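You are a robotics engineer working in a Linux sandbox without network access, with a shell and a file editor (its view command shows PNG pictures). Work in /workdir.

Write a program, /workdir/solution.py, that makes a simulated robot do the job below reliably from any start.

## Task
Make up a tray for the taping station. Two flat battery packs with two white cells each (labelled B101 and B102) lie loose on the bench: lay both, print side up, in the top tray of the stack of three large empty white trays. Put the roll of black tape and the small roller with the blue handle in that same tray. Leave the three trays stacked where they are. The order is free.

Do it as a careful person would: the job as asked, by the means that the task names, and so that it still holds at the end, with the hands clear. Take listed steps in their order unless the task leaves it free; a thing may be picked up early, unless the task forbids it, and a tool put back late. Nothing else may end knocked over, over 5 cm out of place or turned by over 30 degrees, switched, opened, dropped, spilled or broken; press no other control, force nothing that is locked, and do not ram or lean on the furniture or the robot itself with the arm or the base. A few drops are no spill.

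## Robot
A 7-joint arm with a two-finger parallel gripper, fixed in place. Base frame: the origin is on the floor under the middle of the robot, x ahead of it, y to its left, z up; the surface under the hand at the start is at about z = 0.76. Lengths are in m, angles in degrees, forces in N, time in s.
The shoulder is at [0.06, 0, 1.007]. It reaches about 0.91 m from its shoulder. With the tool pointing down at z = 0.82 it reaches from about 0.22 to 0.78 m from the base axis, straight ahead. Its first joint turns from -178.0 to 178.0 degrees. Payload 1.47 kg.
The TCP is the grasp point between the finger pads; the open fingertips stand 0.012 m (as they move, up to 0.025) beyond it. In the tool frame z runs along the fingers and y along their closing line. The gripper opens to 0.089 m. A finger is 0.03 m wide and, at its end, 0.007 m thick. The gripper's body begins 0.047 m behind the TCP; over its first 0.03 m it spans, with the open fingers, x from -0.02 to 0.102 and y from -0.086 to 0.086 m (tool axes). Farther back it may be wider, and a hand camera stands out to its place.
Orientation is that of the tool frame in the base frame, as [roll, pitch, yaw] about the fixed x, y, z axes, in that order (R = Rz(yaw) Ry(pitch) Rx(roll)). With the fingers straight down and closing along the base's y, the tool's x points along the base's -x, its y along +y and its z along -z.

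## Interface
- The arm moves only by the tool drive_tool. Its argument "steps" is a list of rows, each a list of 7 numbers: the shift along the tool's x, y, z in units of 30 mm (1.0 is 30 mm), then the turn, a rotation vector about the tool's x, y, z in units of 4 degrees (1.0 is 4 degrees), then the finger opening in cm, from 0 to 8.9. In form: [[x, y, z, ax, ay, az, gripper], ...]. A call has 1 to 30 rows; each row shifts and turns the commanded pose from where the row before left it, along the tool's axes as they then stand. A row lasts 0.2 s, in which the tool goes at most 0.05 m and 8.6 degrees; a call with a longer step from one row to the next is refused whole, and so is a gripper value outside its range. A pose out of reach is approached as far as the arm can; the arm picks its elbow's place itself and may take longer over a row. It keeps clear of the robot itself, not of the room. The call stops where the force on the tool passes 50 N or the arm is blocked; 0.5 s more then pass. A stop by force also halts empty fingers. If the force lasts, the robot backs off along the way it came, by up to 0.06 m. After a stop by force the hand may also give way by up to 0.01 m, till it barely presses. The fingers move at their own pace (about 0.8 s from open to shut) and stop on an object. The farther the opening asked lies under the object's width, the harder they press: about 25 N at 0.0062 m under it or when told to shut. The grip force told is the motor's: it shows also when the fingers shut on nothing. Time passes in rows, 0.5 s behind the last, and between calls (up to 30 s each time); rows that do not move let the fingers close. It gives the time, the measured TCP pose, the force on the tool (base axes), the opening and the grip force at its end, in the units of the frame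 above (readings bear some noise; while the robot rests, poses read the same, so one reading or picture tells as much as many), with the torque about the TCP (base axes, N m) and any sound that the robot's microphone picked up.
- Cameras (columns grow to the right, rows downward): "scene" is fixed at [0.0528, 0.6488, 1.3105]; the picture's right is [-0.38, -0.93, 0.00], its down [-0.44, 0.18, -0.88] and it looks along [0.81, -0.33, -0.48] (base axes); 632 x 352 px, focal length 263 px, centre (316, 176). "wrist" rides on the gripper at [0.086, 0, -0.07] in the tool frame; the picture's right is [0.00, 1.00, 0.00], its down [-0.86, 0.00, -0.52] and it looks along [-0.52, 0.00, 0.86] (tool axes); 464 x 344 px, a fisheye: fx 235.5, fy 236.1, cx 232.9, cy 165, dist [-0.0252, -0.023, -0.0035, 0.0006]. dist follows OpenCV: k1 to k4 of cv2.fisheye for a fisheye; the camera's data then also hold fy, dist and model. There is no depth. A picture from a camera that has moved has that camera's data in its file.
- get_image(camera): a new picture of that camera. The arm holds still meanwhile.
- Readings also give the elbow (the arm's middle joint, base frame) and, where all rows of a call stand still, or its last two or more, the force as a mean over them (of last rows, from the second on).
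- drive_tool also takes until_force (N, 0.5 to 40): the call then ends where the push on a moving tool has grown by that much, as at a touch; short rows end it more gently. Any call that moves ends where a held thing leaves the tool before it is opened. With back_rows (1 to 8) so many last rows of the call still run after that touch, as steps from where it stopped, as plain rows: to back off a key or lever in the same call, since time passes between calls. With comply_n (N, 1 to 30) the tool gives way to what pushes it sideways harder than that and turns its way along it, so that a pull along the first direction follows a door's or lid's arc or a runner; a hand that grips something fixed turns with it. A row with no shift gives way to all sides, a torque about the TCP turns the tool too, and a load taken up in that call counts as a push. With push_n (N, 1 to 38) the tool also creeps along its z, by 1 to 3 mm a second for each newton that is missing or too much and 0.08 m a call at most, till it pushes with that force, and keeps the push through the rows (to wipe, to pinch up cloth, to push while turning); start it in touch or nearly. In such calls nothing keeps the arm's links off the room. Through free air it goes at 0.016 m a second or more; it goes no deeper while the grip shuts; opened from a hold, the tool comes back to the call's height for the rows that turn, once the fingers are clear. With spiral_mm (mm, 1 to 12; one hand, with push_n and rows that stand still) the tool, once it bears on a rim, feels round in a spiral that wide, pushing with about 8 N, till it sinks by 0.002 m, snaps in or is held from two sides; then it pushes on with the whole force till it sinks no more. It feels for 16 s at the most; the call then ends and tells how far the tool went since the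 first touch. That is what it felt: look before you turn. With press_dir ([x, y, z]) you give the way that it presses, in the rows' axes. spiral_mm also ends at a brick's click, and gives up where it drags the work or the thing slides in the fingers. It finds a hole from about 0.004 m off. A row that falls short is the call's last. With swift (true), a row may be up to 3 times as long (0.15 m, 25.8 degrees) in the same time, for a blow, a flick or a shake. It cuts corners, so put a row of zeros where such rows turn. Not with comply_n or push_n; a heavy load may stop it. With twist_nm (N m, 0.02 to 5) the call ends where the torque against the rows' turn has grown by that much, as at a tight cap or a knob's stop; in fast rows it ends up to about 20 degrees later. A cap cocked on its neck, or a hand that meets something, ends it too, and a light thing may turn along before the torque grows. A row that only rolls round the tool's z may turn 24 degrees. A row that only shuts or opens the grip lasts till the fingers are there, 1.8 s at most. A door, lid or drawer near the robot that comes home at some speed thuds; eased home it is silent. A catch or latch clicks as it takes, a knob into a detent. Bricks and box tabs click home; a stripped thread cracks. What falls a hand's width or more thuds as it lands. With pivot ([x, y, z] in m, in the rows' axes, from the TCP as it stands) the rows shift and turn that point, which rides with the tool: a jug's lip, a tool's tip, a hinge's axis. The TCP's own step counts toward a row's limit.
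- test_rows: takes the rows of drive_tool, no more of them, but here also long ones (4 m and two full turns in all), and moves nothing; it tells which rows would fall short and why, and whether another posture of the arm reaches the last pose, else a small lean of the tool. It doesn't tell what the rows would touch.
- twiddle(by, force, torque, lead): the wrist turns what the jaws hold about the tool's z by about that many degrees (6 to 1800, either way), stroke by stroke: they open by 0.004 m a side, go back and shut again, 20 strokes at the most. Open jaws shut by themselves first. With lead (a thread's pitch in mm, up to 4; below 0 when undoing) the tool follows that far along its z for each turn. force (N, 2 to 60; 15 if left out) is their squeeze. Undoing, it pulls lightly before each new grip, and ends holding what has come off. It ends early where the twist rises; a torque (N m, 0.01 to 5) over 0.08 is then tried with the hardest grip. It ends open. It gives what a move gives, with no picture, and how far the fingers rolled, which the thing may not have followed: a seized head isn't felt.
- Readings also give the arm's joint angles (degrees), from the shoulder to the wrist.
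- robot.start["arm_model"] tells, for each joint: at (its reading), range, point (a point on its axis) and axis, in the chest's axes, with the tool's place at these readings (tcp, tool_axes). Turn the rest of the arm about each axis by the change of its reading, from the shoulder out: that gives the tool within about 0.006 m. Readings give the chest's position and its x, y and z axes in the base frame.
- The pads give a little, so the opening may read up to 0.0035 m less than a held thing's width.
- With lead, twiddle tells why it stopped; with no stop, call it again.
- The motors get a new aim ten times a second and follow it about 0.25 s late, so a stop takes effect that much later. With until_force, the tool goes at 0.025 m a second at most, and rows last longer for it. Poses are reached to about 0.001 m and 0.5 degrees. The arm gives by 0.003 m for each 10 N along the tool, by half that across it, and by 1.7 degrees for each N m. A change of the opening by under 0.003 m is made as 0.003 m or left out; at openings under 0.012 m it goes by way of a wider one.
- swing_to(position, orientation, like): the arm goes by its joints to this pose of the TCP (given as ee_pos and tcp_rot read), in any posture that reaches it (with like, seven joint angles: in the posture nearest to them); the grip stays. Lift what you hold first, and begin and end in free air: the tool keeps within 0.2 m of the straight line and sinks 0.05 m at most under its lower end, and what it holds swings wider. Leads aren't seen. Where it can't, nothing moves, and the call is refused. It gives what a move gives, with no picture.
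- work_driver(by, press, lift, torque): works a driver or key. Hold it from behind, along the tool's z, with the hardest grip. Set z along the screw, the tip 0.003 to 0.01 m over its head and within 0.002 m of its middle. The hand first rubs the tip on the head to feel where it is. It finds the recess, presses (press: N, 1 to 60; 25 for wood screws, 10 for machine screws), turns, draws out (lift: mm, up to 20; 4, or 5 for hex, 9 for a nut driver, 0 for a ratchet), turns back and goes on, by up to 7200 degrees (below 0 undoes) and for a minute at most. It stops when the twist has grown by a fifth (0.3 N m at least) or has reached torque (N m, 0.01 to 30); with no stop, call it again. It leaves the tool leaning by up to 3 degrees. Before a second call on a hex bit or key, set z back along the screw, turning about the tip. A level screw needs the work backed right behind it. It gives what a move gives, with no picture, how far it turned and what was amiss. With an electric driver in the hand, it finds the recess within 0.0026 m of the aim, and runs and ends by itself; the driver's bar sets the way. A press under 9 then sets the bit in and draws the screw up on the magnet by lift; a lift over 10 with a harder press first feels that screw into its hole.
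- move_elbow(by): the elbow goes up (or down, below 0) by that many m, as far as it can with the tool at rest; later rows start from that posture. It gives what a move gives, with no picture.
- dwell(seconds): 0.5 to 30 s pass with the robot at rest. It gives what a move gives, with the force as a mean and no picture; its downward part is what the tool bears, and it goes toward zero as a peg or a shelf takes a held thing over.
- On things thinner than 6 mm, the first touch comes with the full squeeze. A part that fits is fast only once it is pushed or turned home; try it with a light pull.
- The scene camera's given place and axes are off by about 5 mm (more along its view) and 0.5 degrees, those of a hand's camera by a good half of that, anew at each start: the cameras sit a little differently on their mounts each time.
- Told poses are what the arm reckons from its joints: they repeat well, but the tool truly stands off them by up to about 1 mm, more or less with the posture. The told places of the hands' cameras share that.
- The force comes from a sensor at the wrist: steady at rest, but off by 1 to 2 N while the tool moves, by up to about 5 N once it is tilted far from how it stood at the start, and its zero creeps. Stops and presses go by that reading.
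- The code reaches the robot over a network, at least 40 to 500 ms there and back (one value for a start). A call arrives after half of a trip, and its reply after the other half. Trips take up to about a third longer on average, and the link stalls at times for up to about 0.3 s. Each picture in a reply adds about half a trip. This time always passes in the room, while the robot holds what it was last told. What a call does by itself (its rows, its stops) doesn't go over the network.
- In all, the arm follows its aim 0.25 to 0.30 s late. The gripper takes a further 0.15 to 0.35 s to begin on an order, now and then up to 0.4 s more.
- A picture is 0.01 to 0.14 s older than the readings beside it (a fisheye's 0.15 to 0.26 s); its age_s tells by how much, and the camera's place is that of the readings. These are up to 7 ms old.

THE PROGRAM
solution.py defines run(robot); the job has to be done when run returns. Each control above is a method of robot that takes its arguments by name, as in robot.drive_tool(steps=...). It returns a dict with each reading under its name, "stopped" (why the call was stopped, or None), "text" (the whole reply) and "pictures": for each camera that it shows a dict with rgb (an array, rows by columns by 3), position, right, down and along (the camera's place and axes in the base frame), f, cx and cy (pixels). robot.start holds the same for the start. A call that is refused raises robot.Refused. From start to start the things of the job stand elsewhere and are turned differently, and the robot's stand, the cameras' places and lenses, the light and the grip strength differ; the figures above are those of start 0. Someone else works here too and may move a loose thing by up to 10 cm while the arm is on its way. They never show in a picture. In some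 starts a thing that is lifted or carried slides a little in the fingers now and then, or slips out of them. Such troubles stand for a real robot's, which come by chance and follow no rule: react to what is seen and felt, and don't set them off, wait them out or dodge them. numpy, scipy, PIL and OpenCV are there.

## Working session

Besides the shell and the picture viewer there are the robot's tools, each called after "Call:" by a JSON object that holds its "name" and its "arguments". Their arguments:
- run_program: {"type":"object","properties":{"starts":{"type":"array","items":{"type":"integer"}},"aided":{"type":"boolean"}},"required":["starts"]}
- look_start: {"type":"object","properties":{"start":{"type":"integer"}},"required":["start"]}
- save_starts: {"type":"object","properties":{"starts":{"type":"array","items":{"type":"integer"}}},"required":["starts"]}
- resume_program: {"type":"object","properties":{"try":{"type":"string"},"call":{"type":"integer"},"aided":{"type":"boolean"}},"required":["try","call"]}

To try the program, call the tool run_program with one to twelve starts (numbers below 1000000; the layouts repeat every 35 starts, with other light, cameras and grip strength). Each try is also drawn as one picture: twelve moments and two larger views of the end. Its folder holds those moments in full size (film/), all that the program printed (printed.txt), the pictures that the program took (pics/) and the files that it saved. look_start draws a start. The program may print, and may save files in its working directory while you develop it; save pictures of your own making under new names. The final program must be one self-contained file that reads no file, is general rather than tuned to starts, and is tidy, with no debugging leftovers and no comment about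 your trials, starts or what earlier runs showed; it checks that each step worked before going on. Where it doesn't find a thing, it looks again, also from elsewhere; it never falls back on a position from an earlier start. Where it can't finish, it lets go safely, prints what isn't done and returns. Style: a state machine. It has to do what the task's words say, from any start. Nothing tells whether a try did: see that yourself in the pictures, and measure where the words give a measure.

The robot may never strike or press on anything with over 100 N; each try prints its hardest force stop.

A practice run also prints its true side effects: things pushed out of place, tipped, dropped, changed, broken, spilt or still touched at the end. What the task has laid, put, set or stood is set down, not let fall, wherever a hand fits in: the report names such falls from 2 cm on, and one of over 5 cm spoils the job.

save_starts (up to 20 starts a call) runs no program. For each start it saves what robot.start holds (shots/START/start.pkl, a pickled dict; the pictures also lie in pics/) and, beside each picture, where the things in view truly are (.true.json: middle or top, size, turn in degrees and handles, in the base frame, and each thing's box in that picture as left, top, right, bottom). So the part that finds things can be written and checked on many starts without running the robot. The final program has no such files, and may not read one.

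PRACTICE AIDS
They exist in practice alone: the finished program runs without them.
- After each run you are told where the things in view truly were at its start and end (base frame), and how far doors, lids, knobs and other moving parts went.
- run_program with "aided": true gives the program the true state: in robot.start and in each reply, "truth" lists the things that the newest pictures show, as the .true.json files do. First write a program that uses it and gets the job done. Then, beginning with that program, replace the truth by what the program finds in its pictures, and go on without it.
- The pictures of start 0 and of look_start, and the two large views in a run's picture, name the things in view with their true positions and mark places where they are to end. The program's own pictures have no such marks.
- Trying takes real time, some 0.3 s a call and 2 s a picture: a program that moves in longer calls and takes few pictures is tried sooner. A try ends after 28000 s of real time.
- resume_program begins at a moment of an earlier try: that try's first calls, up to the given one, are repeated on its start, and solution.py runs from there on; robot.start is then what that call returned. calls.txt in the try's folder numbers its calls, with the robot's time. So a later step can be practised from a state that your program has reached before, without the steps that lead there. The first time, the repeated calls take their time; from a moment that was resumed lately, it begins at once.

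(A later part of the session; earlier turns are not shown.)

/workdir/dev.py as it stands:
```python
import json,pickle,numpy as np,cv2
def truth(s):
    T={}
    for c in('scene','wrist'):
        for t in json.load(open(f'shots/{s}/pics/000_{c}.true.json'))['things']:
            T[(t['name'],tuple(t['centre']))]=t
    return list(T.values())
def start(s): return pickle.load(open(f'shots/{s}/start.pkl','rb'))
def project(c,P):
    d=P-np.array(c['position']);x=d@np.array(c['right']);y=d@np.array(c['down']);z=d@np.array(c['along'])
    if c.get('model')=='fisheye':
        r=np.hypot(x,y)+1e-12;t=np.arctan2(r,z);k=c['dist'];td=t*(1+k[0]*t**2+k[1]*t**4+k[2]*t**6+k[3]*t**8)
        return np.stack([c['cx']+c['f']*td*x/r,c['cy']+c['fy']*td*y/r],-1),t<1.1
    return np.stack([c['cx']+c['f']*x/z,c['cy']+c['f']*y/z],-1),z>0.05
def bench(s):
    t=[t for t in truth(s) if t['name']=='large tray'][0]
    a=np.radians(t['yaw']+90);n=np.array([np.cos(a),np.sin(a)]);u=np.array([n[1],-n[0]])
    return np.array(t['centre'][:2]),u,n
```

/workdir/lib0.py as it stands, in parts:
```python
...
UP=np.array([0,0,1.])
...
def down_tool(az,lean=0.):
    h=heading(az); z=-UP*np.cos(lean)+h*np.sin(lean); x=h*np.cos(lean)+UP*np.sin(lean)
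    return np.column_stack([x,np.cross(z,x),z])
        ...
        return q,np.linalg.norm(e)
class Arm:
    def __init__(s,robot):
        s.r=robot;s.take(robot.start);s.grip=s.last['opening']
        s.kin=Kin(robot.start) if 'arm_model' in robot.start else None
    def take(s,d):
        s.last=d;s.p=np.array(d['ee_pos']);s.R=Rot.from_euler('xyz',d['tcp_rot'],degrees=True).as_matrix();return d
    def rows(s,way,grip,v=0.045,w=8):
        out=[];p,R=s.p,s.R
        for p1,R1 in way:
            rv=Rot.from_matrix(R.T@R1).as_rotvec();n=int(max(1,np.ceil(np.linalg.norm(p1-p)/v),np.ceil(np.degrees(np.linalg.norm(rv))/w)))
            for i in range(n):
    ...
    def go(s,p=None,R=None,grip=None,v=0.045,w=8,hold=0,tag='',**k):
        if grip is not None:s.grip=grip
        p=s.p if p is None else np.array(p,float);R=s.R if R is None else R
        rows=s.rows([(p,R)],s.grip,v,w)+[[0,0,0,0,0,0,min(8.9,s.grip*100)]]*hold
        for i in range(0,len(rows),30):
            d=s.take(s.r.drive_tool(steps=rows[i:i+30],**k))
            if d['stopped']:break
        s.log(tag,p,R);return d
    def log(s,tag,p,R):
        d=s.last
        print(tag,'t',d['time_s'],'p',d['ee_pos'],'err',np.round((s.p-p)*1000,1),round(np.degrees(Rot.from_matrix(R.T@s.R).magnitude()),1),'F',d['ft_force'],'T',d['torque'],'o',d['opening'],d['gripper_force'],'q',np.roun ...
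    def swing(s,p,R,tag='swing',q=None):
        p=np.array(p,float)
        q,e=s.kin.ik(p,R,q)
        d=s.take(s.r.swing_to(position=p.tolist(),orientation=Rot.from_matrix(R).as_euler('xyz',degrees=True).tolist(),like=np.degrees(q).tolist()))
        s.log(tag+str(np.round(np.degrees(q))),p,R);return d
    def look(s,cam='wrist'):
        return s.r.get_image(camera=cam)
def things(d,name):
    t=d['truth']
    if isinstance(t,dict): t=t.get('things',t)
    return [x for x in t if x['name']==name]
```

View /workdir/runs/003_start0/film.png

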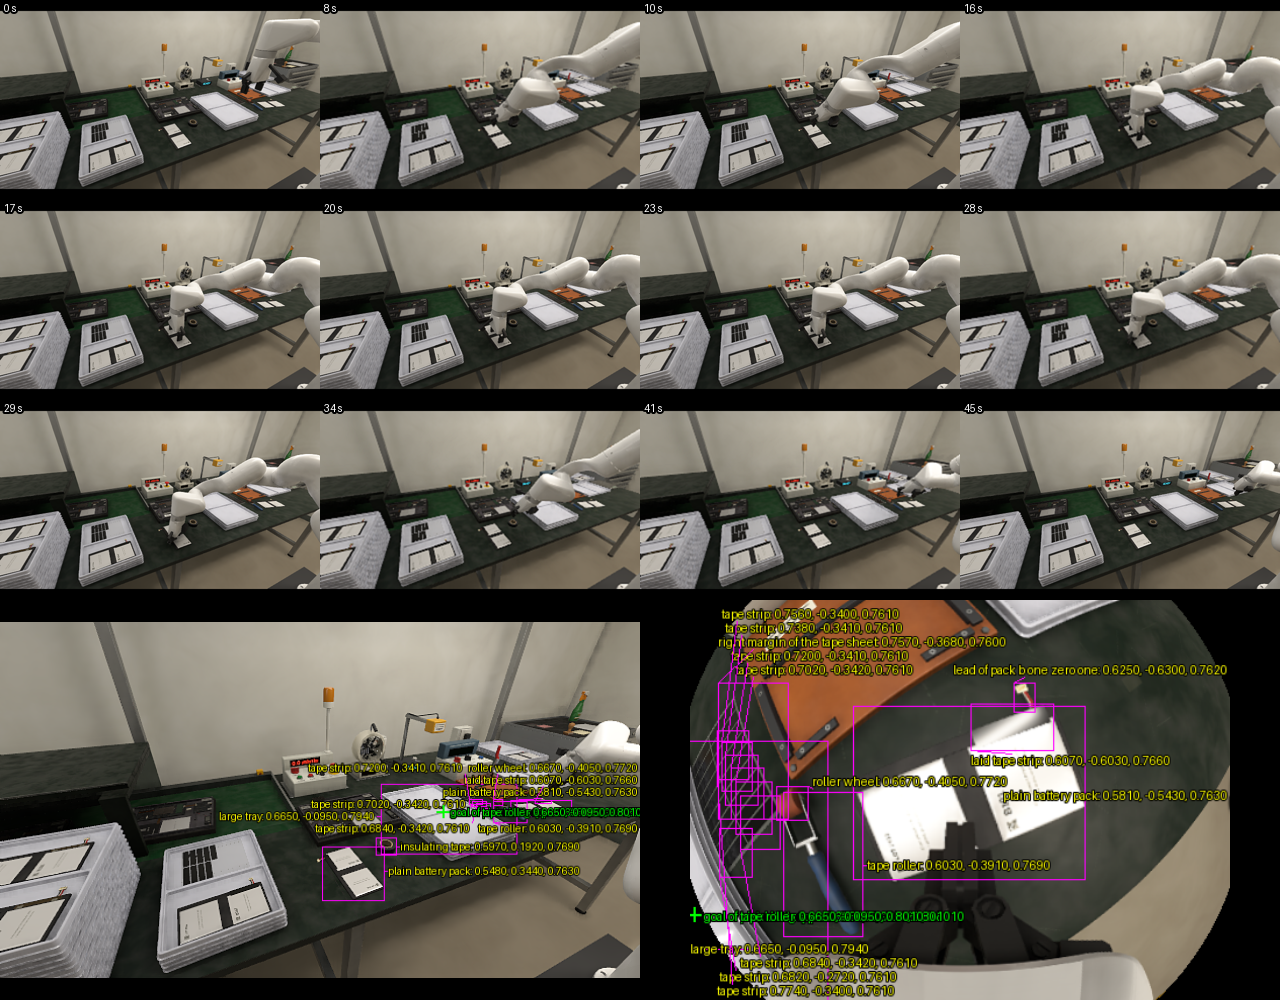

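```bash
cd /workdir; cat > grid.py <<'E'
import sys,cv2,numpy as np
out,cols,sc=sys.argv[1],int(sys.argv[2]),float(sys.argv[3])
ims=[cv2.imread(f) for f in sys.argv[4:]]
ims=[cv2.resize(i,None,fx=sc,fy=sc,interpolation=cv2.INTER_CUBIC if sc>1 else cv2.INTER_AREA) for i in ims]
for i,f in zip(ims,sys.argv[4:]): cv2.putText(i,f.split('/')[-1][:-4],(4,14),0,0.5,(0,255,255))
h=max(i.shape[0] for i in ims);w=max(i.shape[1] for i in ims)
ims=[np.pad(i,((0,h-i.shape[0]),(0,w-i.shape[1]),(0,0))) for i in ims]
while len(ims)%cols: ims.append(ims[0]*0)
cv2.imwrite(out,np.vstack([np.hstack(ims[i:i+cols]) for i in range(0,len(ims),cols)]))
E
python grid.py v/a.png 3 1.35 runs/003_start0/pics/0{02,05,20,23,26,28}_wrist.png
```

```text
(no output)
```

View /workdir/v/a.png

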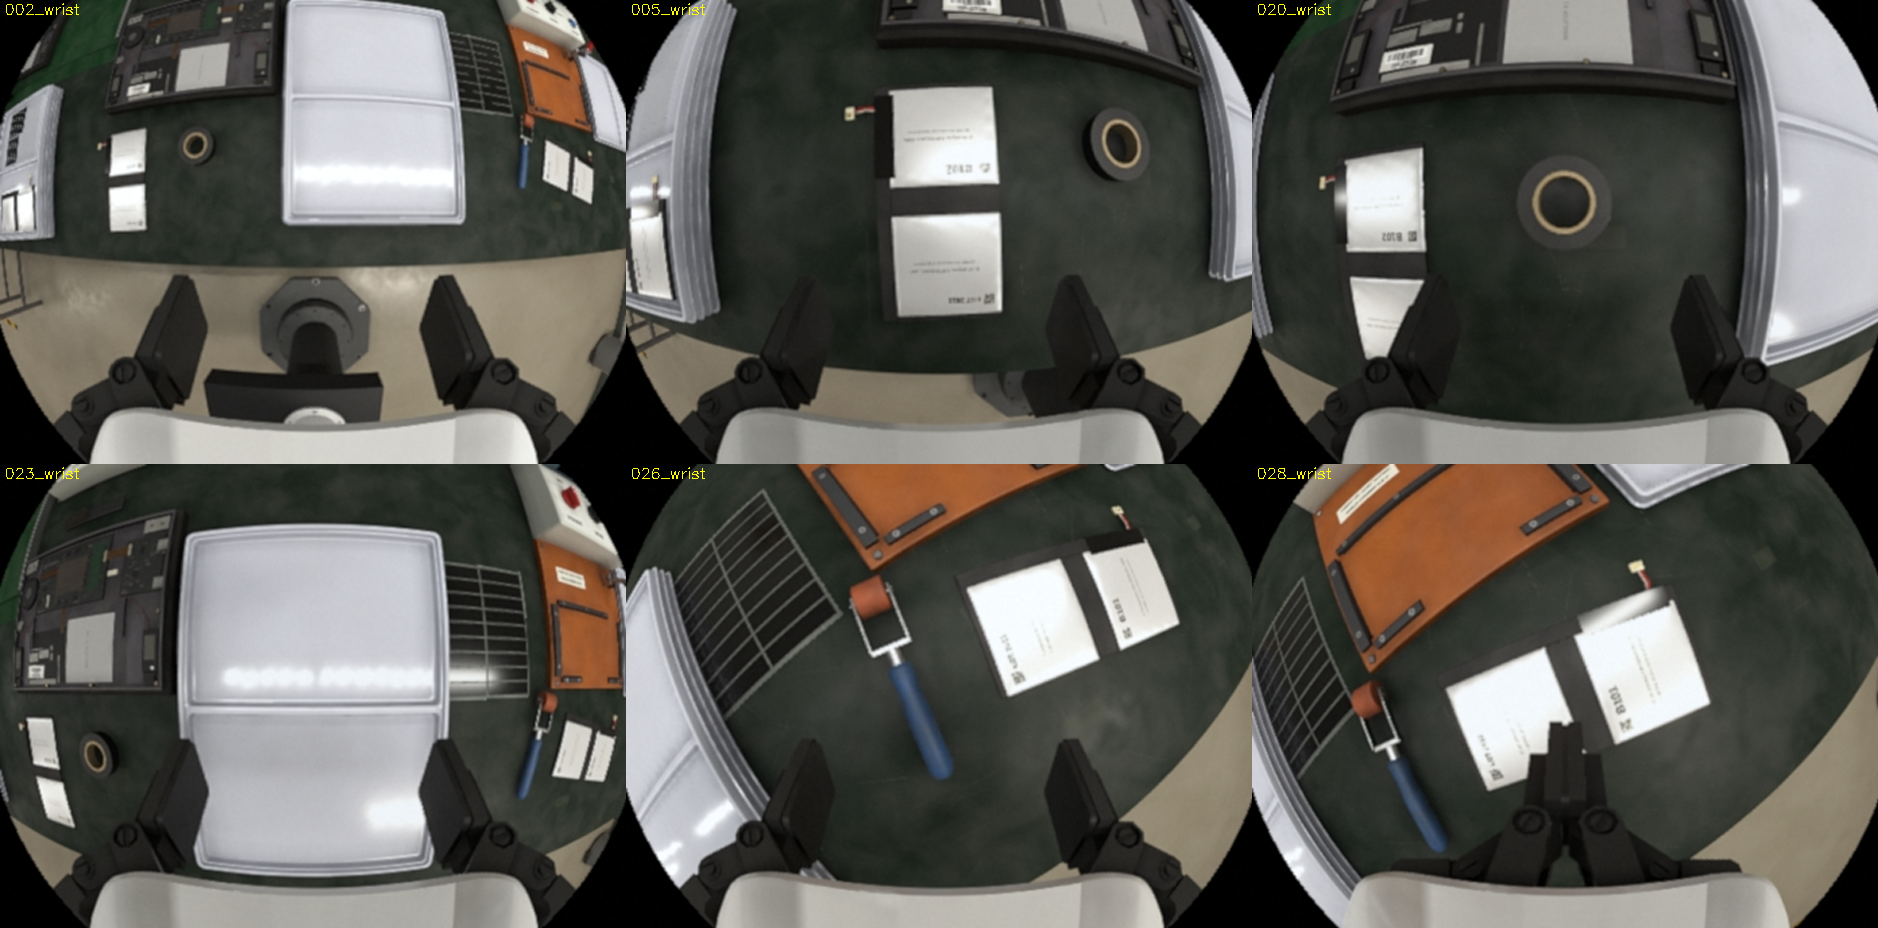

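```bash
cd /workdir; cat >> dev.py <<'E'
def pic(path):
    c=json.load(open(path+'.json'));c={k:(np.array(v) if isinstance(v,list) else v) for k,v in c.items()};c['rgb']=cv2.imread(path+'.png')[:,:,::-1].copy();return c
def ortho(c,o,yaw,z,hw,hh,res,grid=0.02):
    U,V=np.meshgrid(np.arange(-hw,hw,res),np.arange(hh,-hh,-res));a=np.radians(yaw)
    P=np.dstack([o[0]+U*np.cos(a)-V*np.sin(a),o[1]+U*np.sin(a)+V*np.cos(a),0*U+z])
    p,ok=project(c,P);p=p.astype('f4');m=cv2.remap(c['rgb'],p[...,0],p[...,1],cv2.INTER_CUBIC)[:,:,::-1].copy()
    for x in np.arange(-1,1,grid):
        for y in np.arange(-1,1,grid):
            cv2.circle(m,(int(round((x+hw)/res)),int(round((hh-y)/res))),3 if abs(x)+abs(y)<1e-6 else 1,(0,0,255),-1)
    return m
E
cat > b2.py <<'E'
from dev import *
r='runs/003_start0/pics/'
g=lambda m:(255*(m/255.)**0.6).astype('u1')
a=g(ortho(pic(r+'005_wrist'),[.548,.344],2,.7655,.12,.09,0.0003))
b=g(ortho(pic(r+'026_wrist'),[.603,-.391],-12,.769,.12,.09,0.0003))
c=g(ortho(pic(r+'020_wrist'),[.597,.192],0,.779,.12,.09,0.0003))
d=ortho(pic(r+'023_wrist'),[.665,-.095],0,.803,.24,.18,0.0006);d=(255*(d/255.)**2).astype('u1')
cv2.imwrite('v/a.png',np.vstack([np.hstack([a,b]),np.hstack([c,d])]))
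E
python b2.py
cat > e2.py <<'E'
def run(robot):
    a=Arm(robot)
    a.swing([0.5,0.2,1.0],down_tool(0,0.3))
    def pk():
        d=a.look('scene');t=min(things(d,'plain battery pack'),key=lambda t:abs(t['centre'][1]-.34));print('   PACK',t['centre'],t['yaw'],t['tilt']);return np.array(t['centre'])
    for grip,lean,F in[(0.0,0,4),(0.0,0,12),(0.04,0.0,6),(0.04,0.6,6)]:
        c=pk()
        R=down_tool(0,lean)
        a.go([c[0],c[1],0.81],R,grip=grip,hold=4)
        d=a.go([c[0],c[1],0.76],R,until_force=F,v=0.002,tag='touch')
        for i in range(2):
            d=a.go(a.p+[0,-0.012,0],R,v=0.003,tag='drag')
        a.go(a.p+[0,0,0.03],R)
    c=pk()
    R=down_tool(0,0)
    a.go([c[0]-0.0,c[1]-0.075,0.81],R,grip=0,hold=4)
    a.go([c[0]-0.0,c[1]-0.075,0.75],R,until_force=2,v=0.002,tag='bench')
    a.go(a.p+[0,0,0.003],R)
    for i in range(4):
        d=a.go(a.p+[0,0.012,0],R,v=0.003,tag='push')
    pk()
    a.go(a.p+[0,0,0.1],R)
E
cat lib0.py e2.py > solution.py
```

```text
(no output)
```

View /workdir/v/a.png

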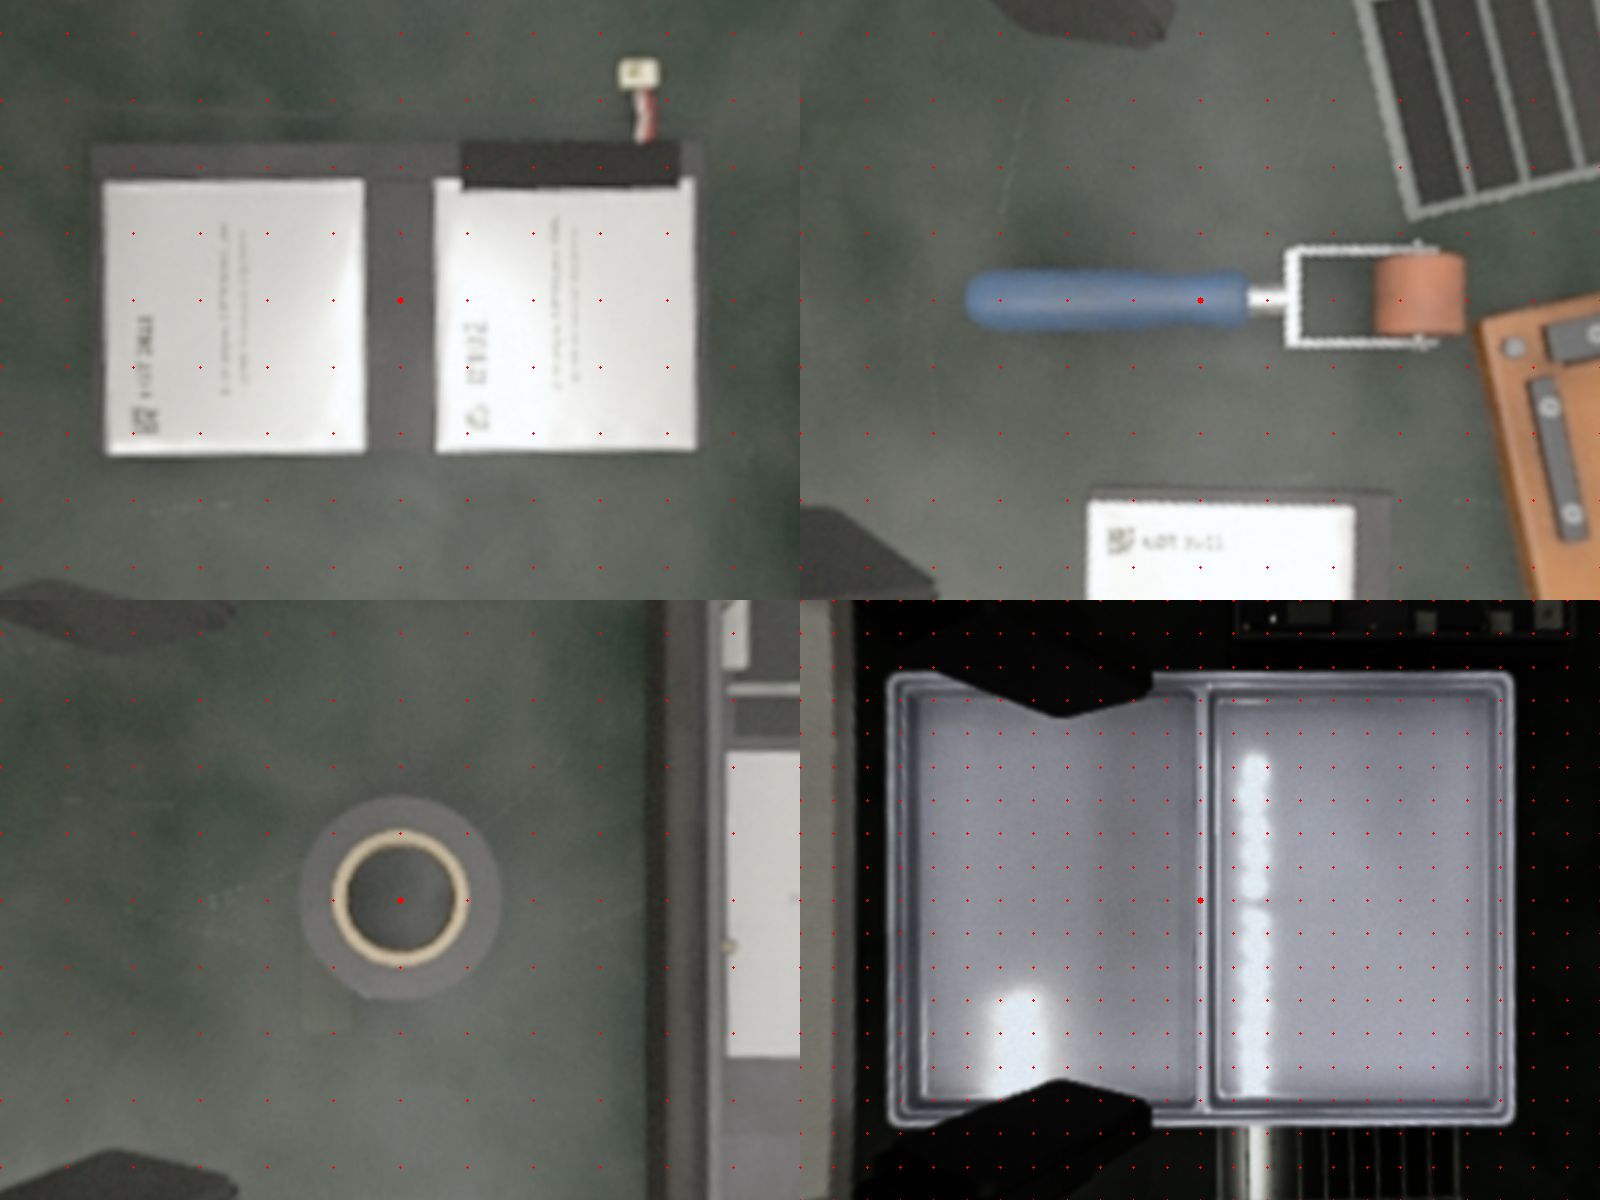

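Call:
{"name": "run_program", "arguments": {"starts": [0], "aided": true}}

```text
start 0: the program ran to its end; ended at 74 s after 35 calls; force stops 0; side effects: none; picture: runs/004_start0/film.png
truly, at the start (base frame, m): plain battery pack middle [0.548, 0.344, 0.763], turned 2.0 degrees; large tray middle [0.665, -0.095, 0.794], turned -90.0 degrees; plain battery pack middle [0.581, -0.543, 0.763], turned -103.0 degrees; insulating tape middle [0.597, 0.192, 0.769], turned -17.0 degrees; tape roller middle [0.603, -0.391, 0.769], turned -12.0 degrees; large battery tray middle [0.665, -0.095, 0.781], turned -90.0 degrees; large battery tray middle [0.665, -0.095, 0.768], turned -90.0 degrees
truly, at the end (base frame, m): plain battery pack middle [0.547, 0.356, 0.763], turned 3.0 degrees; large tray middle [0.665, -0.095, 0.794], turned -90.0 degrees; plain battery pack middle [0.581, -0.543, 0.763], turned -103.0 degrees; insulating tape middle [0.597, 0.192, 0.769], turned -17.0 degrees; tape roller middle [0.603, -0.391, 0.769], turned -12.0 degrees; laid tape strip middle [0.597, 0.398, 0.766], turned 3.0 degrees; lead of pack b one zero two middle [0.619, 0.422, 0.762], turned to -1.0 degrees (shut 0.0, open 90.0); carrier pad middle [0.792, 0.228, 0.771], turned -90.0 degrees; laptop base middle [0.792, 0.228, 0.788], turned -90.0 degrees; lead of pack b one zero seven middle [0.57, 0.616, 0.804], turned to -0.4 degrees (shut 0.0, open 90.0); laid tape strip middle [0.545, 0.637, 0.808], turned -86.0 degrees; plain battery pack middle [0.502, 0.686, 0.805], turned -86.0 degrees; finished tray middle [0.606, 0.694, 0.807], turned -87.0 degrees; battery tray middle [0.605, 0.694, 0.794], turned -87.0 degrees; battery tray middle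 [0.606, 0.694, 0.781], turned -87.0 degrees; battery tray middle [0.605, 0.694, 0.768], turned -87.0 degrees
truly, parts that move: lead of pack b one zero seven turns from 0 (shut) to 90 (open) degrees: -0.4 at the start, -0.4 to -0.4 on the way, -0.4 at the end; left margin of the part-used tape sheet turns from 0 (shut) to 90 (open) degrees: -0 at the start, -0 to -0 on the way, -0 at the end; lead of pack b one zero two turns from 0 (shut) to 90 (open) degrees: -1 at the start, -1 to -1 on the way, -1 at the end
F [-0.2, -0.3, 0.1] T [0.04, -0.04, 0.0] o 0.0399 0.1 q [ 35.  31.  -2. 100.   2.  49.  32.] 
   PACK [0.548, 0.344, 0.763] 2.0 0
 t 45.3 p [0.5495, 0.3445, 0.8112] err [1.5 0.5 1.2] 0.3 F [-0.3, -0.7, 2.9] T [0.08, 0.2, 0.06] o 0.0399 0.0 q [ 70.  31. -35. 120. -35.   9.  76.] 
touch t 48.6 p [0.5486, 0.345, 0.7939] err [ 0.6  1.  33.9] 0.2 F [-0.5, -0.8, 4.0] T [0.09, 0.27, 0.08] o 0.0399 0.1 q [ 70.  34. -36. 120. -35.   7.  78.] stopped in row 12: the force on the tool changed by as much as was asked; the commanded pose now lies on the row's line, as far along as the tool got
drag t 50.6 p [0.5485, 0.3328, 0.794] err [-0.1 -0.2  0.1] 0.2 F [-0.3, -0.6, 3.3] T [0.06, 0.24, 0.06] o 0.0399 0.0 q [ 71.  33. -37. 122. -36.   5.  78.] 
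drag t 52.7 p [0.5483, 0.3209, 0.7942] err [-0.2  0.1  0.2] 0.6 F [-0.3, -0.6, 3.2] T [0.08, 0.24, 0.07] o 0.0399 0.1 q [ 72.  33. -40. 123. -37.   4.  79.] 
 t 54.2 p [0.5489, 0.3205, 0.8242] err [ 0.6 -0.4  0. ] 0.3 F [-0.2, -0.6, 3.1] T [0.06, 0.24, 0.05] o 0.0399 0.0 q [ 71.  27. -38. 124. -37.   8.  76.] 
   PACK [0.548, 0.344, 0.763] 2.0 0
 t 57.8 p [0.5475, 0.2692, 0.8093] err [-0.5  0.2 -0.7] 0.1 F [-0.1, -0.2, 0.1] T [0.03, -0.01, 0.01] o 0.0 19.8 q [ 31.  28.  -3. 107.   1.  45.  28.] 
bench t 61.7 p [0.5473, 0.2691, 0.7845] err [-0.7  0.1 34.5] 0.1 F [0.1, -0.4, 0.7] T [0.04, 0.06, 0.01] o 0.0 20.5 q [ 31.  30.  -2. 108.   2.  42.  28.] stopped in row 14: the force on the tool changed by as much as was asked; the commanded pose now lies on the row's line, as far along as the tool got
 t 63.0 p [0.548, 0.2694, 0.7881] err [0.7 0.3 0.6] 0.2 F [0.2, -0.2, 0.2] T [0.02, 0.0, 0.01] o 0.0 20.3 q [ 31.  30.  -2. 107.   2.  43.  28.] 
push t 65.2 p [0.5475, 0.2809, 0.7869] err [-0.5 -0.5 -1.2] 0.2 F [-0.1, -0.2, 0.2] T [0.03, -0.02, 0.0] o 0.0 19.7 q [ 32.  31.  -2. 106.   1.  43.  29.] 
push t 67.2 p [0.5484, 0.2925, 0.7889] err [ 0.9 -0.4  2. ] 0.2 F [0.0, -2.1, 2.3] T [0.0, -0.02, 0.03] o 0.0 20.3 q [ 33.  32.  -2. 104.   1.  44.  30.] 
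push t 69.3 p [0.5486, 0.3033, 0.7897] err [ 0.2 -1.2  0.8] 0.4 F [-1.1, -3.4, 4.3] T [-0.04, 0.02, 0.05] o 0.0 20.2 q [ 33.  33.  -2. 102.   2.  45.  31.] 
push t 71.4 p [0.5477, 0.3176, 0.7899] err [-0.9  2.3  0.2] 0.4 F [-0.1, -2.0, 4.6] T [-0.04, 0.0, 0.02] o 0.0 19.2 q [ 34.  34.  -2. 101.   1.  45.  32.] 
   PACK [0.547, 0.356, 0.763] 3.0 0
 t 73.8 p [0.5484, 0.3173, 0.8868] err [ 0.7 -0.3 -3.1] 0.3 F [0.0, 0.0, -0.3] T [0.0, -0.01, 0.01] o 0.0 20.7 q [34. 26. -1. 96.  1. 59. 32.]
```

```bash
cd /workdir; head -20 runs/004_start0/printed.txt | cut -c1-135
```

```text
swing[ 37.  -9.  -9. 126. -13.  48.  35.] t 4.5 p [0.4999, 0.2009, 0.9994] err [-0.1  0.9 -0.6] 0.3 F [0.1, -0.4, 1.4] T [0.05, 0.08, 0
   PACK [0.548, 0.344, 0.763] 2.0 0
 t 8.2 p [0.5481, 0.3438, 0.8113] err [ 0.1 -0.2  1.3] 0.4 F [0.1, -0.1, 0.1] T [0.02, 0.01, 0.0] o 0.0 16.3 q [38. 34. -3. 96.  2. 50.
touch t 11.8 p [0.5481, 0.3441, 0.79] err [ 0.1  0.1 30. ] 0.3 F [-0.5, -0.4, 0.9] T [0.03, -0.01, 0.0] o 0.0 15.9 q [37. 36. -3. 96.  
drag t 13.8 p [0.5478, 0.3319, 0.7901] err [-0.3 -0.2  0.1] 0.1 F [0.3, 0.1, 0.2] T [-0.01, 0.04, 0.0] o 0.0 16.4 q [37. 35. -3. 98.  2
drag t 15.8 p [0.5481, 0.3194, 0.7899] err [ 0.3 -0.5 -0.2] 0.1 F [-0.5, -0.6, 1.6] T [0.04, -0.01, 0.0] o 0.0 15.7 q [ 36.  34.  -3. 1
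 t 17.2 p [0.5476, 0.3197, 0.8203] err [-0.5  0.3  0.4] 0.1 F [-0.1, -0.1, 0.1] T [0.01, -0.01, 0.0] o 0.0 17.0 q [36. 31. -3. 99.  2. 
   PACK [0.548, 0.344, 0.763] 2.0 0
 t 20.0 p [0.5484, 0.3439, 0.8093] err [ 0.4 -0.1 -0.7] 0.5 F [0.1, -0.2, 0.1] T [0.04, 0.02, 0.0] o 0.0 16.9 q [37. 35. -3. 96.  2. 50
touch t 23.9 p [0.5492, 0.3446, 0.79] err [ 1.2  0.6 30. ] 0.1 F [0.0, -0.3, 0.2] T [0.05, 0.01, 0.01] o 0.0 15.7 q [37. 37. -2. 96.  2
drag t 26.0 p [0.5484, 0.3324, 0.79] err [-0.8 -0.2  0. ] 0.1 F [-0.1, -0.1, -0.2] T [0.02, -0.02, 0.0] o 0.0 15.9 q [36. 36. -3. 98.  
drag t 28.0 p [0.5483, 0.3201, 0.79] err [-0.1 -0.3  0. ] 0.2 F [-0.5, -0.2, 1.4] T [0.04, -0.03, 0.01] o 0.0 16.3 q [ 36.  34.  -3. 10
 t 29.4 p [0.5486, 0.3196, 0.8198] err [ 0.3 -0.5 -0.2] 0.6 F [0.0, -0.3, 0.4] T [0.05, 0.0, 0.0] o 0.0 16.9 q [ 36.  31.  -3. 100.   2
   PACK [0.548, 0.344, 0.763] 2.0 0
 t 32.2 p [0.5478, 0.3444, 0.8101] err [-0.2  0.4  0.1] 0.1 F [-0.1, -0.5, 0.1] T [0.08, -0.01, 0.01] o 0.0399 0.0 q [37. 35. -2. 96.  
touch t 36.1 p [0.5477, 0.3449, 0.7899] err [-0.3  0.9 29.9] 0.2 F [-0.3, -0.3, 0.1] T [0.05, -0.05, 0.0] o 0.0399 0.0 q [37. 37. -2. 9
drag t 38.1 p [0.5474, 0.3326, 0.7897] err [-0.3 -0.3 -0.2] 0.1 F [-0.1, -0.3, 0.3] T [0.06, -0.01, 0.01] o 0.0399 0.1 q [36. 35. -2. 9
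drag t 40.4 p [0.5476, 0.3197, 0.7898] err [ 0.2 -0.9  0.1] 0.2 F [-0.1, 0.1, -0.1] T [0.0, -0.02, 0.0] o 0.0399 0.0 q [ 35.  34.  -2. 
 t 41.6 p [0.5464, 0.3195, 0.8186] err [-1.2 -0.2 -1.2] 0.5 F [-0.2, -0.3, 0.1] T [0.04, -0.04, 0.0] o 0.0399 0.1 q [ 35.  31.  -2. 100
   PACK [0.548, 0.344, 0.763] 2.0 0
```

```bash
cd /workdir; python - <<'E'
s=open('lib0.py').read()
s=s.replace("        s.log(tag,p,R);return d\n    def log","        if tag or d['stopped']: s.log(tag,p,R)\n        if not d['stopped']:\n            s.R=R\n            s.p=p if 'push_n' not in k else p+R[:,2]*((s.p-p)@R[:,2])\n        return d\n    def log")
s=s.replace("'q',np.round(d['joint angles']),d['stopped'] or '')","'q',np.round(d['joint angles']).astype(int) if s.showq else '',(d['stopped'] or '')[:60])").replace("class Arm:\n","class Arm:\n    showq=False\n").replace("'t',d['time_s'],","")
open('lib0.py','w').write(s)
E
cat > e2.py <<'E'
def run(robot):
    a=Arm(robot)
    a.swing([0.5,0.2,1.0],down_tool(0,0.3))
    def pk():
        d=a.look('scene');t=min(things(d,'plain battery pack'),key=lambda t:abs(t['centre'][1]-.34));print('   PACK',t['centre'],t['yaw'],t['tilt']);return np.array(t['centre'])
    for grip,lean,F,sg in[(0.0,0,6,1),(0.0,0,18,-1),(0.04,0.0,8,1),(0.04,0.3,8,-1)]:
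        c=pk()
        R=down_tool(0,lean)
        a.go([c[0],c[1],0.81],R,grip=grip,hold=4)
        d=a.go([c[0],c[1],0.76],R,until_force=3,v=0.002,tag='touch')
        a.go(a.p-UP*F*0.0003,R,tag='press')
        for i in range(2):
            d=a.go(a.p+[0,sg*0.012,0],R,v=0.003,tag='drag')
        a.go(a.p+[0,0,0.03],R)
    for h in (0.0015,0.0,-0.001):
        c=pk()
        R=down_tool(0,0)
        a.go([c[0]-0.0,c[1]-0.07,0.81],R,grip=0,hold=4)
        a.go([c[0]-0.0,c[1]-0.07,0.75],R,until_force=2,v=0.002,tag='bench')
        a.go(a.p+[0,0,h],R)
        for i in range(3):
            d=a.go(a.p+[0,0.012,0],R,v=0.003,tag='push')
        a.go(a.p+[0,-0.005,0.02],R)
    pk()
    a.go(a.p+[0,0,0.3],R)
E
cat lib0.py e2.py > solution.py
```

```text
(no output)
```

Call:
{"name": "run_program", "arguments": {"starts": [0], "aided": true}}

```text
start 0: the program ran to its end; ended at 110 s after 55 calls; force stops 0; side effects: none; picture: runs/005_start0/film.png
truly, at the start (base frame, m): plain battery pack middle [0.548, 0.344, 0.763], turned 2.0 degrees; large tray middle [0.665, -0.095, 0.794], turned -90.0 degrees; plain battery pack middle [0.581, -0.543, 0.763], turned -103.0 degrees; insulating tape middle [0.597, 0.192, 0.769], turned -17.0 degrees; tape roller middle [0.603, -0.391, 0.769], turned -12.0 degrees; large battery tray middle [0.665, -0.095, 0.781], turned -90.0 degrees; large battery tray middle [0.665, -0.095, 0.768], turned -90.0 degrees
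truly, at the end (base frame, m): plain battery pack middle [0.548, 0.402, 0.763], turned 0.0 degrees; large tray middle [0.665, -0.095, 0.794], turned -90.0 degrees; plain battery pack middle [0.581, -0.543, 0.763], turned -103.0 degrees; insulating tape middle [0.597, 0.192, 0.769], turned -17.0 degrees; tape roller middle [0.603, -0.391, 0.769], turned -12.0 degrees; laid tape strip middle [0.6, 0.442, 0.766], turned 0.0 degrees; lead of pack b one zero two middle [0.622, 0.465, 0.762], turned to -1.2 degrees (shut 0.0, open 90.0); lead of pack b one zero seven middle [0.57, 0.616, 0.804], turned to -0.4 degrees (shut 0.0, open 90.0); laid tape strip middle [0.545, 0.637, 0.808], turned -86.0 degrees; laptop base middle [0.792, 0.228, 0.788], turned -90.0 degrees; carrier pad middle [0.792, 0.228, 0.771], turned -90.0 degrees
truly, parts that move: lead of pack b one zero seven turns from 0 (shut) to 90 (open) degrees: -0.4 at the start, -0.4 to -0.4 on the way, -0.4 at the end; left margin of the part-used tape sheet turns from 0 (shut) to 90 (open) degrees: -0 at the start, -0 to -0 on the way, -0 at the end; lead of pack b one zero two turns from 0 (shut) to 90 (open) degrees: -1.2 at the start, -1.2 to -1.2 on the way, -1.2 at the end
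0.12, 0.02, 0.04] o 0.0399 0.0 q  
drag p [0.5491, 0.3551, 0.7893] err [ 1.3 -0.8  1.9] 0.2 F [-0.7, -2.5, 4.4] T [0.0, -0.01, 0.01] o 0.0403 0.7 q  
drag p [0.5486, 0.367, 0.7894] err [ 0.8 -0.9  2. ] 0.2 F [-0.6, -2.7, 4.4] T [0.0, -0.03, 0.01] o 0.0403 1.2 q  
   PACK [0.548, 0.344, 0.763] 2.0 0
touch p [0.5481, 0.3442, 0.7931] err [ 0.1  0.2 33.1] 0.1 F [-0.1, -0.4, 2.1] T [0.07, 0.06, 0.03] o 0.0399 0.1 q  stopped in row 11: the force on the tool changed by as much 
press p [0.5482, 0.3444, 0.793] err [0.1 0.2 2.3] 0.1 F [-1.3, -0.9, 5.0] T [0.09, 0.06, 0.06] o 0.0399 0.0 q  
drag p [0.548, 0.333, 0.793] err [-0.1  0.8  2.3] 0.1 F [-0.5, 1.4, 4.7] T [0.12, 0.1, 0.02] o 0.0399 0.0 q  
drag p [0.5477, 0.3212, 0.7929] err [-0.4  1.   2.2] 0.1 F [-0.7, 1.6, 5.5] T [0.09, 0.1, 0.01] o 0.0399 0.6 q  
   PACK [0.548, 0.344, 0.763] 2.0 0
bench p [0.5481, 0.2737, 0.7844] err [ 0.1 -0.3 34.4] 0.1 F [-0.4, -0.2, 0.5] T [0.01, -0.01, 0.01] o 0.0 20.2 q  stopped in row 16: the force on the tool changed by as much 
push p [0.5479, 0.2856, 0.7857] err [-0.2 -0.1 -0.2] 0.1 F [-0.5, 0.0, -0.2] T [0.0, -0.08, 0.0] o 0.0 20.2 q  
push p [0.5477, 0.2979, 0.7857] err [-0.4  0.2 -0.2] 0.1 F [-0.1, -0.9, 0.1] T [0.0, -0.06, 0.02] o 0.0 20.5 q  
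push p [0.548, 0.3097, 0.7864] err [-0.1 -0.   0.5] 0.1 F [-0.3, -0.8, 0.1] T [-0.01, -0.02, 0.01] o 0.0 20.6 q  
   PACK [0.548, 0.363, 0.763] 0.0 0
bench p [0.5477, 0.2931, 0.7845] err [-0.3  0.1 34.5] 0.1 F [-0.6, -0.2, 1.0] T [0.0, -0.03, 0.01] o 0.0 20.9 q  stopped in row 16: the force on the tool changed by as much 
push p [0.5475, 0.3047, 0.7849] err [-0.2 -0.4  0.4] 0.1 F [0.0, 0.0, 0.2] T [0.01, -0.01, 0.0] o 0.0 20.4 q  
push p [0.5477, 0.3171, 0.7848] err [ 0.  -0.   0.3] 0.1 F [-0.1, -1.0, 0.6] T [-0.02, -0.01, 0.01] o 0.0 20.3 q  
push p [0.5476, 0.3296, 0.7846] err [-0.1  0.5  0.1] 0.1 F [-0.4, -1.1, 0.5] T [0.0, 0.0, 0.01] o 0.0 19.8 q  
   PACK [0.548, 0.383, 0.763] 0.0 0
bench p [0.5478, 0.3134, 0.7844] err [-0.2  0.4 34.4] 0.5 F [-0.4, -0.5, 0.7] T [0.04, 0.0, 0.01] o 0.0 20.0 q  stopped in row 16: the force on the tool changed by as much 
push p [0.5482, 0.3239, 0.7846] err [ 0.4 -1.5  1.2] 0.2 F [-0.3, -2.3, 3.0] T [-0.01, -0.1, -0.02] o 0.0 20.6 q  
push p [0.5486, 0.3365, 0.7844] err [ 0.8 -0.9  1. ] 0.2 F [-0.2, -3.6, 3.4] T [-0.02, -0.05, -0.02] o 0.0 20.2 q  
push p [0.5483, 0.3481, 0.7846] err [ 0.5 -1.3  1.2] 0.3 F [-0.2, -3.7, 3.7] T [-0.02, -0.11, -0.04] o 0.0 20.2 q  
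   PACK [0.548, 0.402, 0.763] 0.0 0
```

```bash
cd /workdir; head -25 runs/005_start0/printed.txt | cut -c1-135
```

```text
swing[ 37.  -9.  -9. 126. -13.  48.  35.] p [0.4999, 0.2009, 0.9994] err [-0.1  0.9 -0.6] 0.3 F [0.1, -0.4, 1.4] T [0.05, 0.08, 0.02] o
   PACK [0.548, 0.344, 0.763] 2.0 0
touch p [0.5483, 0.3438, 0.79] err [ 0.3 -0.2 30. ] 0.3 F [-0.1, -0.2, 0.1] T [0.04, -0.02, 0.0] o 0.0 15.9 q  stopped in row 13: the f
press p [0.5485, 0.344, 0.7899] err [0.2 0.2 1.7] 0.2 F [-1.5, -1.1, 3.0] T [0.01, 0.01, 0.02] o 0.0 16.8 q  
drag p [0.5487, 0.3556, 0.7897] err [ 0.4 -0.2  1.5] 0.2 F [-0.1, -2.8, 5.0] T [0.01, 0.01, 0.0] o 0.0 19.4 q  
drag p [0.5485, 0.3672, 0.7901] err [ 0.2 -0.6  1.9] 0.2 F [0.5, -3.5, 5.1] T [0.01, -0.02, 0.01] o 0.0 16.6 q  
   PACK [0.548, 0.344, 0.763] 2.0 0
touch p [0.5477, 0.3443, 0.7899] err [-0.3  0.3 29.9] 0.2 F [-0.1, -0.4, 0.8] T [0.03, 0.01, 0.0] o 0.0 16.5 q  stopped in row 13: the 
press p [0.548, 0.3445, 0.7898] err [0.3 0.2 5.3] 0.1 F [-3.8, -2.7, 8.4] T [-0.02, 0.06, 0.0] o 0.0 19.2 q  
drag p [0.5482, 0.337, 0.7898] err [0.5 4.7 5.3] 0.5 F [-1.1, 3.9, 7.7] T [0.09, 0.09, -0.07] o 0.0 19.0 q  
drag p [0.5484, 0.325, 0.7899] err [0.7 4.7 5.4] 0.5 F [-1.3, 3.6, 7.6] T [0.07, 0.07, -0.07] o 0.0 18.3 q  
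   PACK [0.548, 0.344, 0.763] 2.0 0
touch p [0.5478, 0.3439, 0.7898] err [-0.2 -0.1 29.8] 0.2 F [-0.3, -0.2, 0.2] T [0.04, -0.05, 0.0] o 0.0399 0.0 q  stopped in row 13: t
press p [0.548, 0.3447, 0.7896] err [0.2 0.8 2.2] 0.2 F [-1.7, -0.9, 3.3] T [0.12, 0.02, 0.04] o 0.0399 0.0 q  
drag p [0.5491, 0.3551, 0.7893] err [ 1.3 -0.8  1.9] 0.2 F [-0.7, -2.5, 4.4] T [0.0, -0.01, 0.01] o 0.0403 0.7 q  
drag p [0.5486, 0.367, 0.7894] err [ 0.8 -0.9  2. ] 0.2 F [-0.6, -2.7, 4.4] T [0.0, -0.03, 0.01] o 0.0403 1.2 q  
   PACK [0.548, 0.344, 0.763] 2.0 0
touch p [0.5481, 0.3442, 0.7931] err [ 0.1  0.2 33.1] 0.1 F [-0.1, -0.4, 2.1] T [0.07, 0.06, 0.03] o 0.0399 0.1 q  stopped in row 11: t
press p [0.5482, 0.3444, 0.793] err [0.1 0.2 2.3] 0.1 F [-1.3, -0.9, 5.0] T [0.09, 0.06, 0.06] o 0.0399 0.0 q  
drag p [0.548, 0.333, 0.793] err [-0.1  0.8  2.3] 0.1 F [-0.5, 1.4, 4.7] T [0.12, 0.1, 0.02] o 0.0399 0.0 q  
drag p [0.5477, 0.3212, 0.7929] err [-0.4  1.   2.2] 0.1 F [-0.7, 1.6, 5.5] T [0.09, 0.1, 0.01] o 0.0399 0.6 q  
   PACK [0.548, 0.344, 0.763] 2.0 0
bench p [0.5481, 0.2737, 0.7844] err [ 0.1 -0.3 34.4] 0.1 F [-0.4, -0.2, 0.5] T [0.01, -0.01, 0.01] o 0.0 20.2 q  stopped in row 16: th
push p [0.5479, 0.2856, 0.7857] err [-0.2 -0.1 -0.2] 0.1 F [-0.5, 0.0, -0.2] T [0.0, -0.08, 0.0] o 0.0 20.2 q  
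push p [0.5477, 0.2979, 0.7857] err [-0.4  0.2 -0.2] 0.1 F [-0.1, -0.9, 0.1] T [0.0, -0.06, 0.02] o 0.0 20.5 q  
```

```bash
cd /workdir; cat > e3.py <<'E'
def run(robot):
    a=Arm(robot)
    a.swing([0.5,-0.1,1.0],down_tool(0,0.3))
    def tr():
        d=a.look('scene');t=things(d,'large tray')[0];return np.array(t['centre']),t['yaw']
    c,_=tr()
    R=down_tool(0)
    for dx,dy in [(0,0),(-0.19,0),(-0.095,0.137),(-0.095,0)]:
        a.go([c[0]+dx,c[1]+dy,0.84],R,grip=0,hold=4)
        a.go(a.p-UP*0.04,R,until_force=2,v=0.002);print('H',dx,dy,a.last['ee_pos'][2]-0.0245);z=a.p[2]
        a.go([*a.p[:2],0.84],R)
    for az,d,L in[(0,(1,0),0.088),(0,(-1,0),0.091),(np.pi/2,(0,1),0.133),(np.pi/2,(0,-1),0.133)]:
        c,_=tr();R=down_tool(az);d=np.array([*d,0.]);m=np.array([c[0]-0.095,c[1],z+0.002])
        if az: m[0]=c[0]-0.025
        a.go(m,R)
        for e in (0.0,0.005):
            a.go(m+d*(L-0.015+e),R,v=0.004);c2,y=tr()
            print('W',d,'finger face rel tray',(np.array(a.last['ee_pos'])-c2)@d+0.015,c2,y,a.last['ft_force'])
        a.go(m,R)
    a.go(a.p+[0,0,0.3],R)
E
cat lib0.py e3.py > solution.py; sed -i "s/if tag or d\['stopped'\]: s.log/if tag: s.log/" solution.py
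```

```text
(no output)
```

Call:
{"name": "run_program", "arguments": {"starts": [0], "aided": true}}

```text
start 0: the program ran to its end; ended at 89 s after 43 calls; force stops 0; side effects: none; picture: runs/006_start0/film.png
truly, at the start (base frame, m): plain battery pack middle [0.548, 0.344, 0.763], turned 2.0 degrees; large tray middle [0.665, -0.095, 0.794], turned -90.0 degrees; plain battery pack middle [0.581, -0.543, 0.763], turned -103.0 degrees; insulating tape middle [0.597, 0.192, 0.769], turned -17.0 degrees; tape roller middle [0.603, -0.391, 0.769], turned -12.0 degrees; large battery tray middle [0.665, -0.095, 0.781], turned -90.0 degrees; large battery tray middle [0.665, -0.095, 0.768], turned -90.0 degrees
truly, at the end (base frame, m): plain battery pack middle [0.548, 0.344, 0.763], turned 2.0 degrees; large tray middle [0.655, -0.095, 0.794], turned -90.0 degrees; plain battery pack middle [0.581, -0.543, 0.763], turned -103.0 degrees; insulating tape middle [0.597, 0.192, 0.769], turned -17.0 degrees; tape roller middle [0.603, -0.391, 0.769], turned -12.0 degrees; large battery tray middle [0.657, -0.095, 0.781], turned -90.0 degrees; large battery tray middle [0.659, -0.095, 0.768], turned -90.0 degrees; tape strip middle [0.682, -0.272, 0.761], turned -89.0 degrees; tape strip middle [0.7, -0.271, 0.761], turned -89.0 degrees; tape strip middle [0.718, -0.271, 0.761], turned -89.0 degrees; tape strip middle [0.736, -0.27, 0.761], turned -89.0 degrees; tape strip middle [0.754, -0.27, 0.761], turned -89.0 degrees; tape strip middle [0.772, -0.269, 0.761], turned -89.0 degrees; tape strip middle [0.79, -0.269, 0.761], turned -89.0 degrees; tape sheet middle [0.755, -0.305, 0.76], turned -89.0 degrees; tape strip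 middle [0.808, -0.269, 0.761], turned -89.0 degrees
truly, parts that move: roller wheel turns from 0 (shut) to 360 (open) degrees: -0 at the start, -0 to -0 on the way, -0 at the end
swing[-18. -16.   4. 134.   7.  46. -19.] p [0.5003, -0.1005, 0.9994] err [ 0.3 -0.5 -0.6] 0.1 F [-0.3, -0.4, 1.5] T [0.06, 0.02, 0.02] o 0.0889 0.0 q  
H 0 0 0.798
H -0.19 0 0.8028000000000001
H -0.095 0.137 0.8027000000000001
H -0.095 0 0.7892
W [1. 0. 0.] finger face rel tray -0.007600000000000065 [ 0.666 -0.095  0.794] -90.0 [-0.1, -0.4, -0.2]
W [1. 0. 0.] finger face rel tray -0.004299999999999984 [ 0.667 -0.095  0.794] -90.0 [-1.1, -0.4, 0.2]
W [-1.  0.  0.] finger face rel tray 0.18270000000000003 [ 0.663 -0.095  0.794] -90.0 [1.2, 0.3, 0.0]
W [-1.  0.  0.] finger face rel tray 0.18210000000000004 [ 0.658 -0.095  0.794] -90.0 [2.4, 0.3, 0.9]
W [0. 1. 0.] finger face rel tray 0.13 [ 0.659 -0.094  0.794] -90.0 [0.4, -2.5, 0.3]
W [0. 1. 0.] finger face rel tray 0.13069999999999998 [ 0.658 -0.088  0.794] -91.0 [-0.1, -1.1, 0.6]
W [ 0. -1.  0.] finger face rel tray 0.1301 [ 0.658 -0.089  0.794] -91.0 [0.4, 2.7, 0.9]
W [ 0. -1.  0.] finger face rel tray 0.13 [ 0.655 -0.095  0.794] -90.0 [0.5, 2.4, 0.5]
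```

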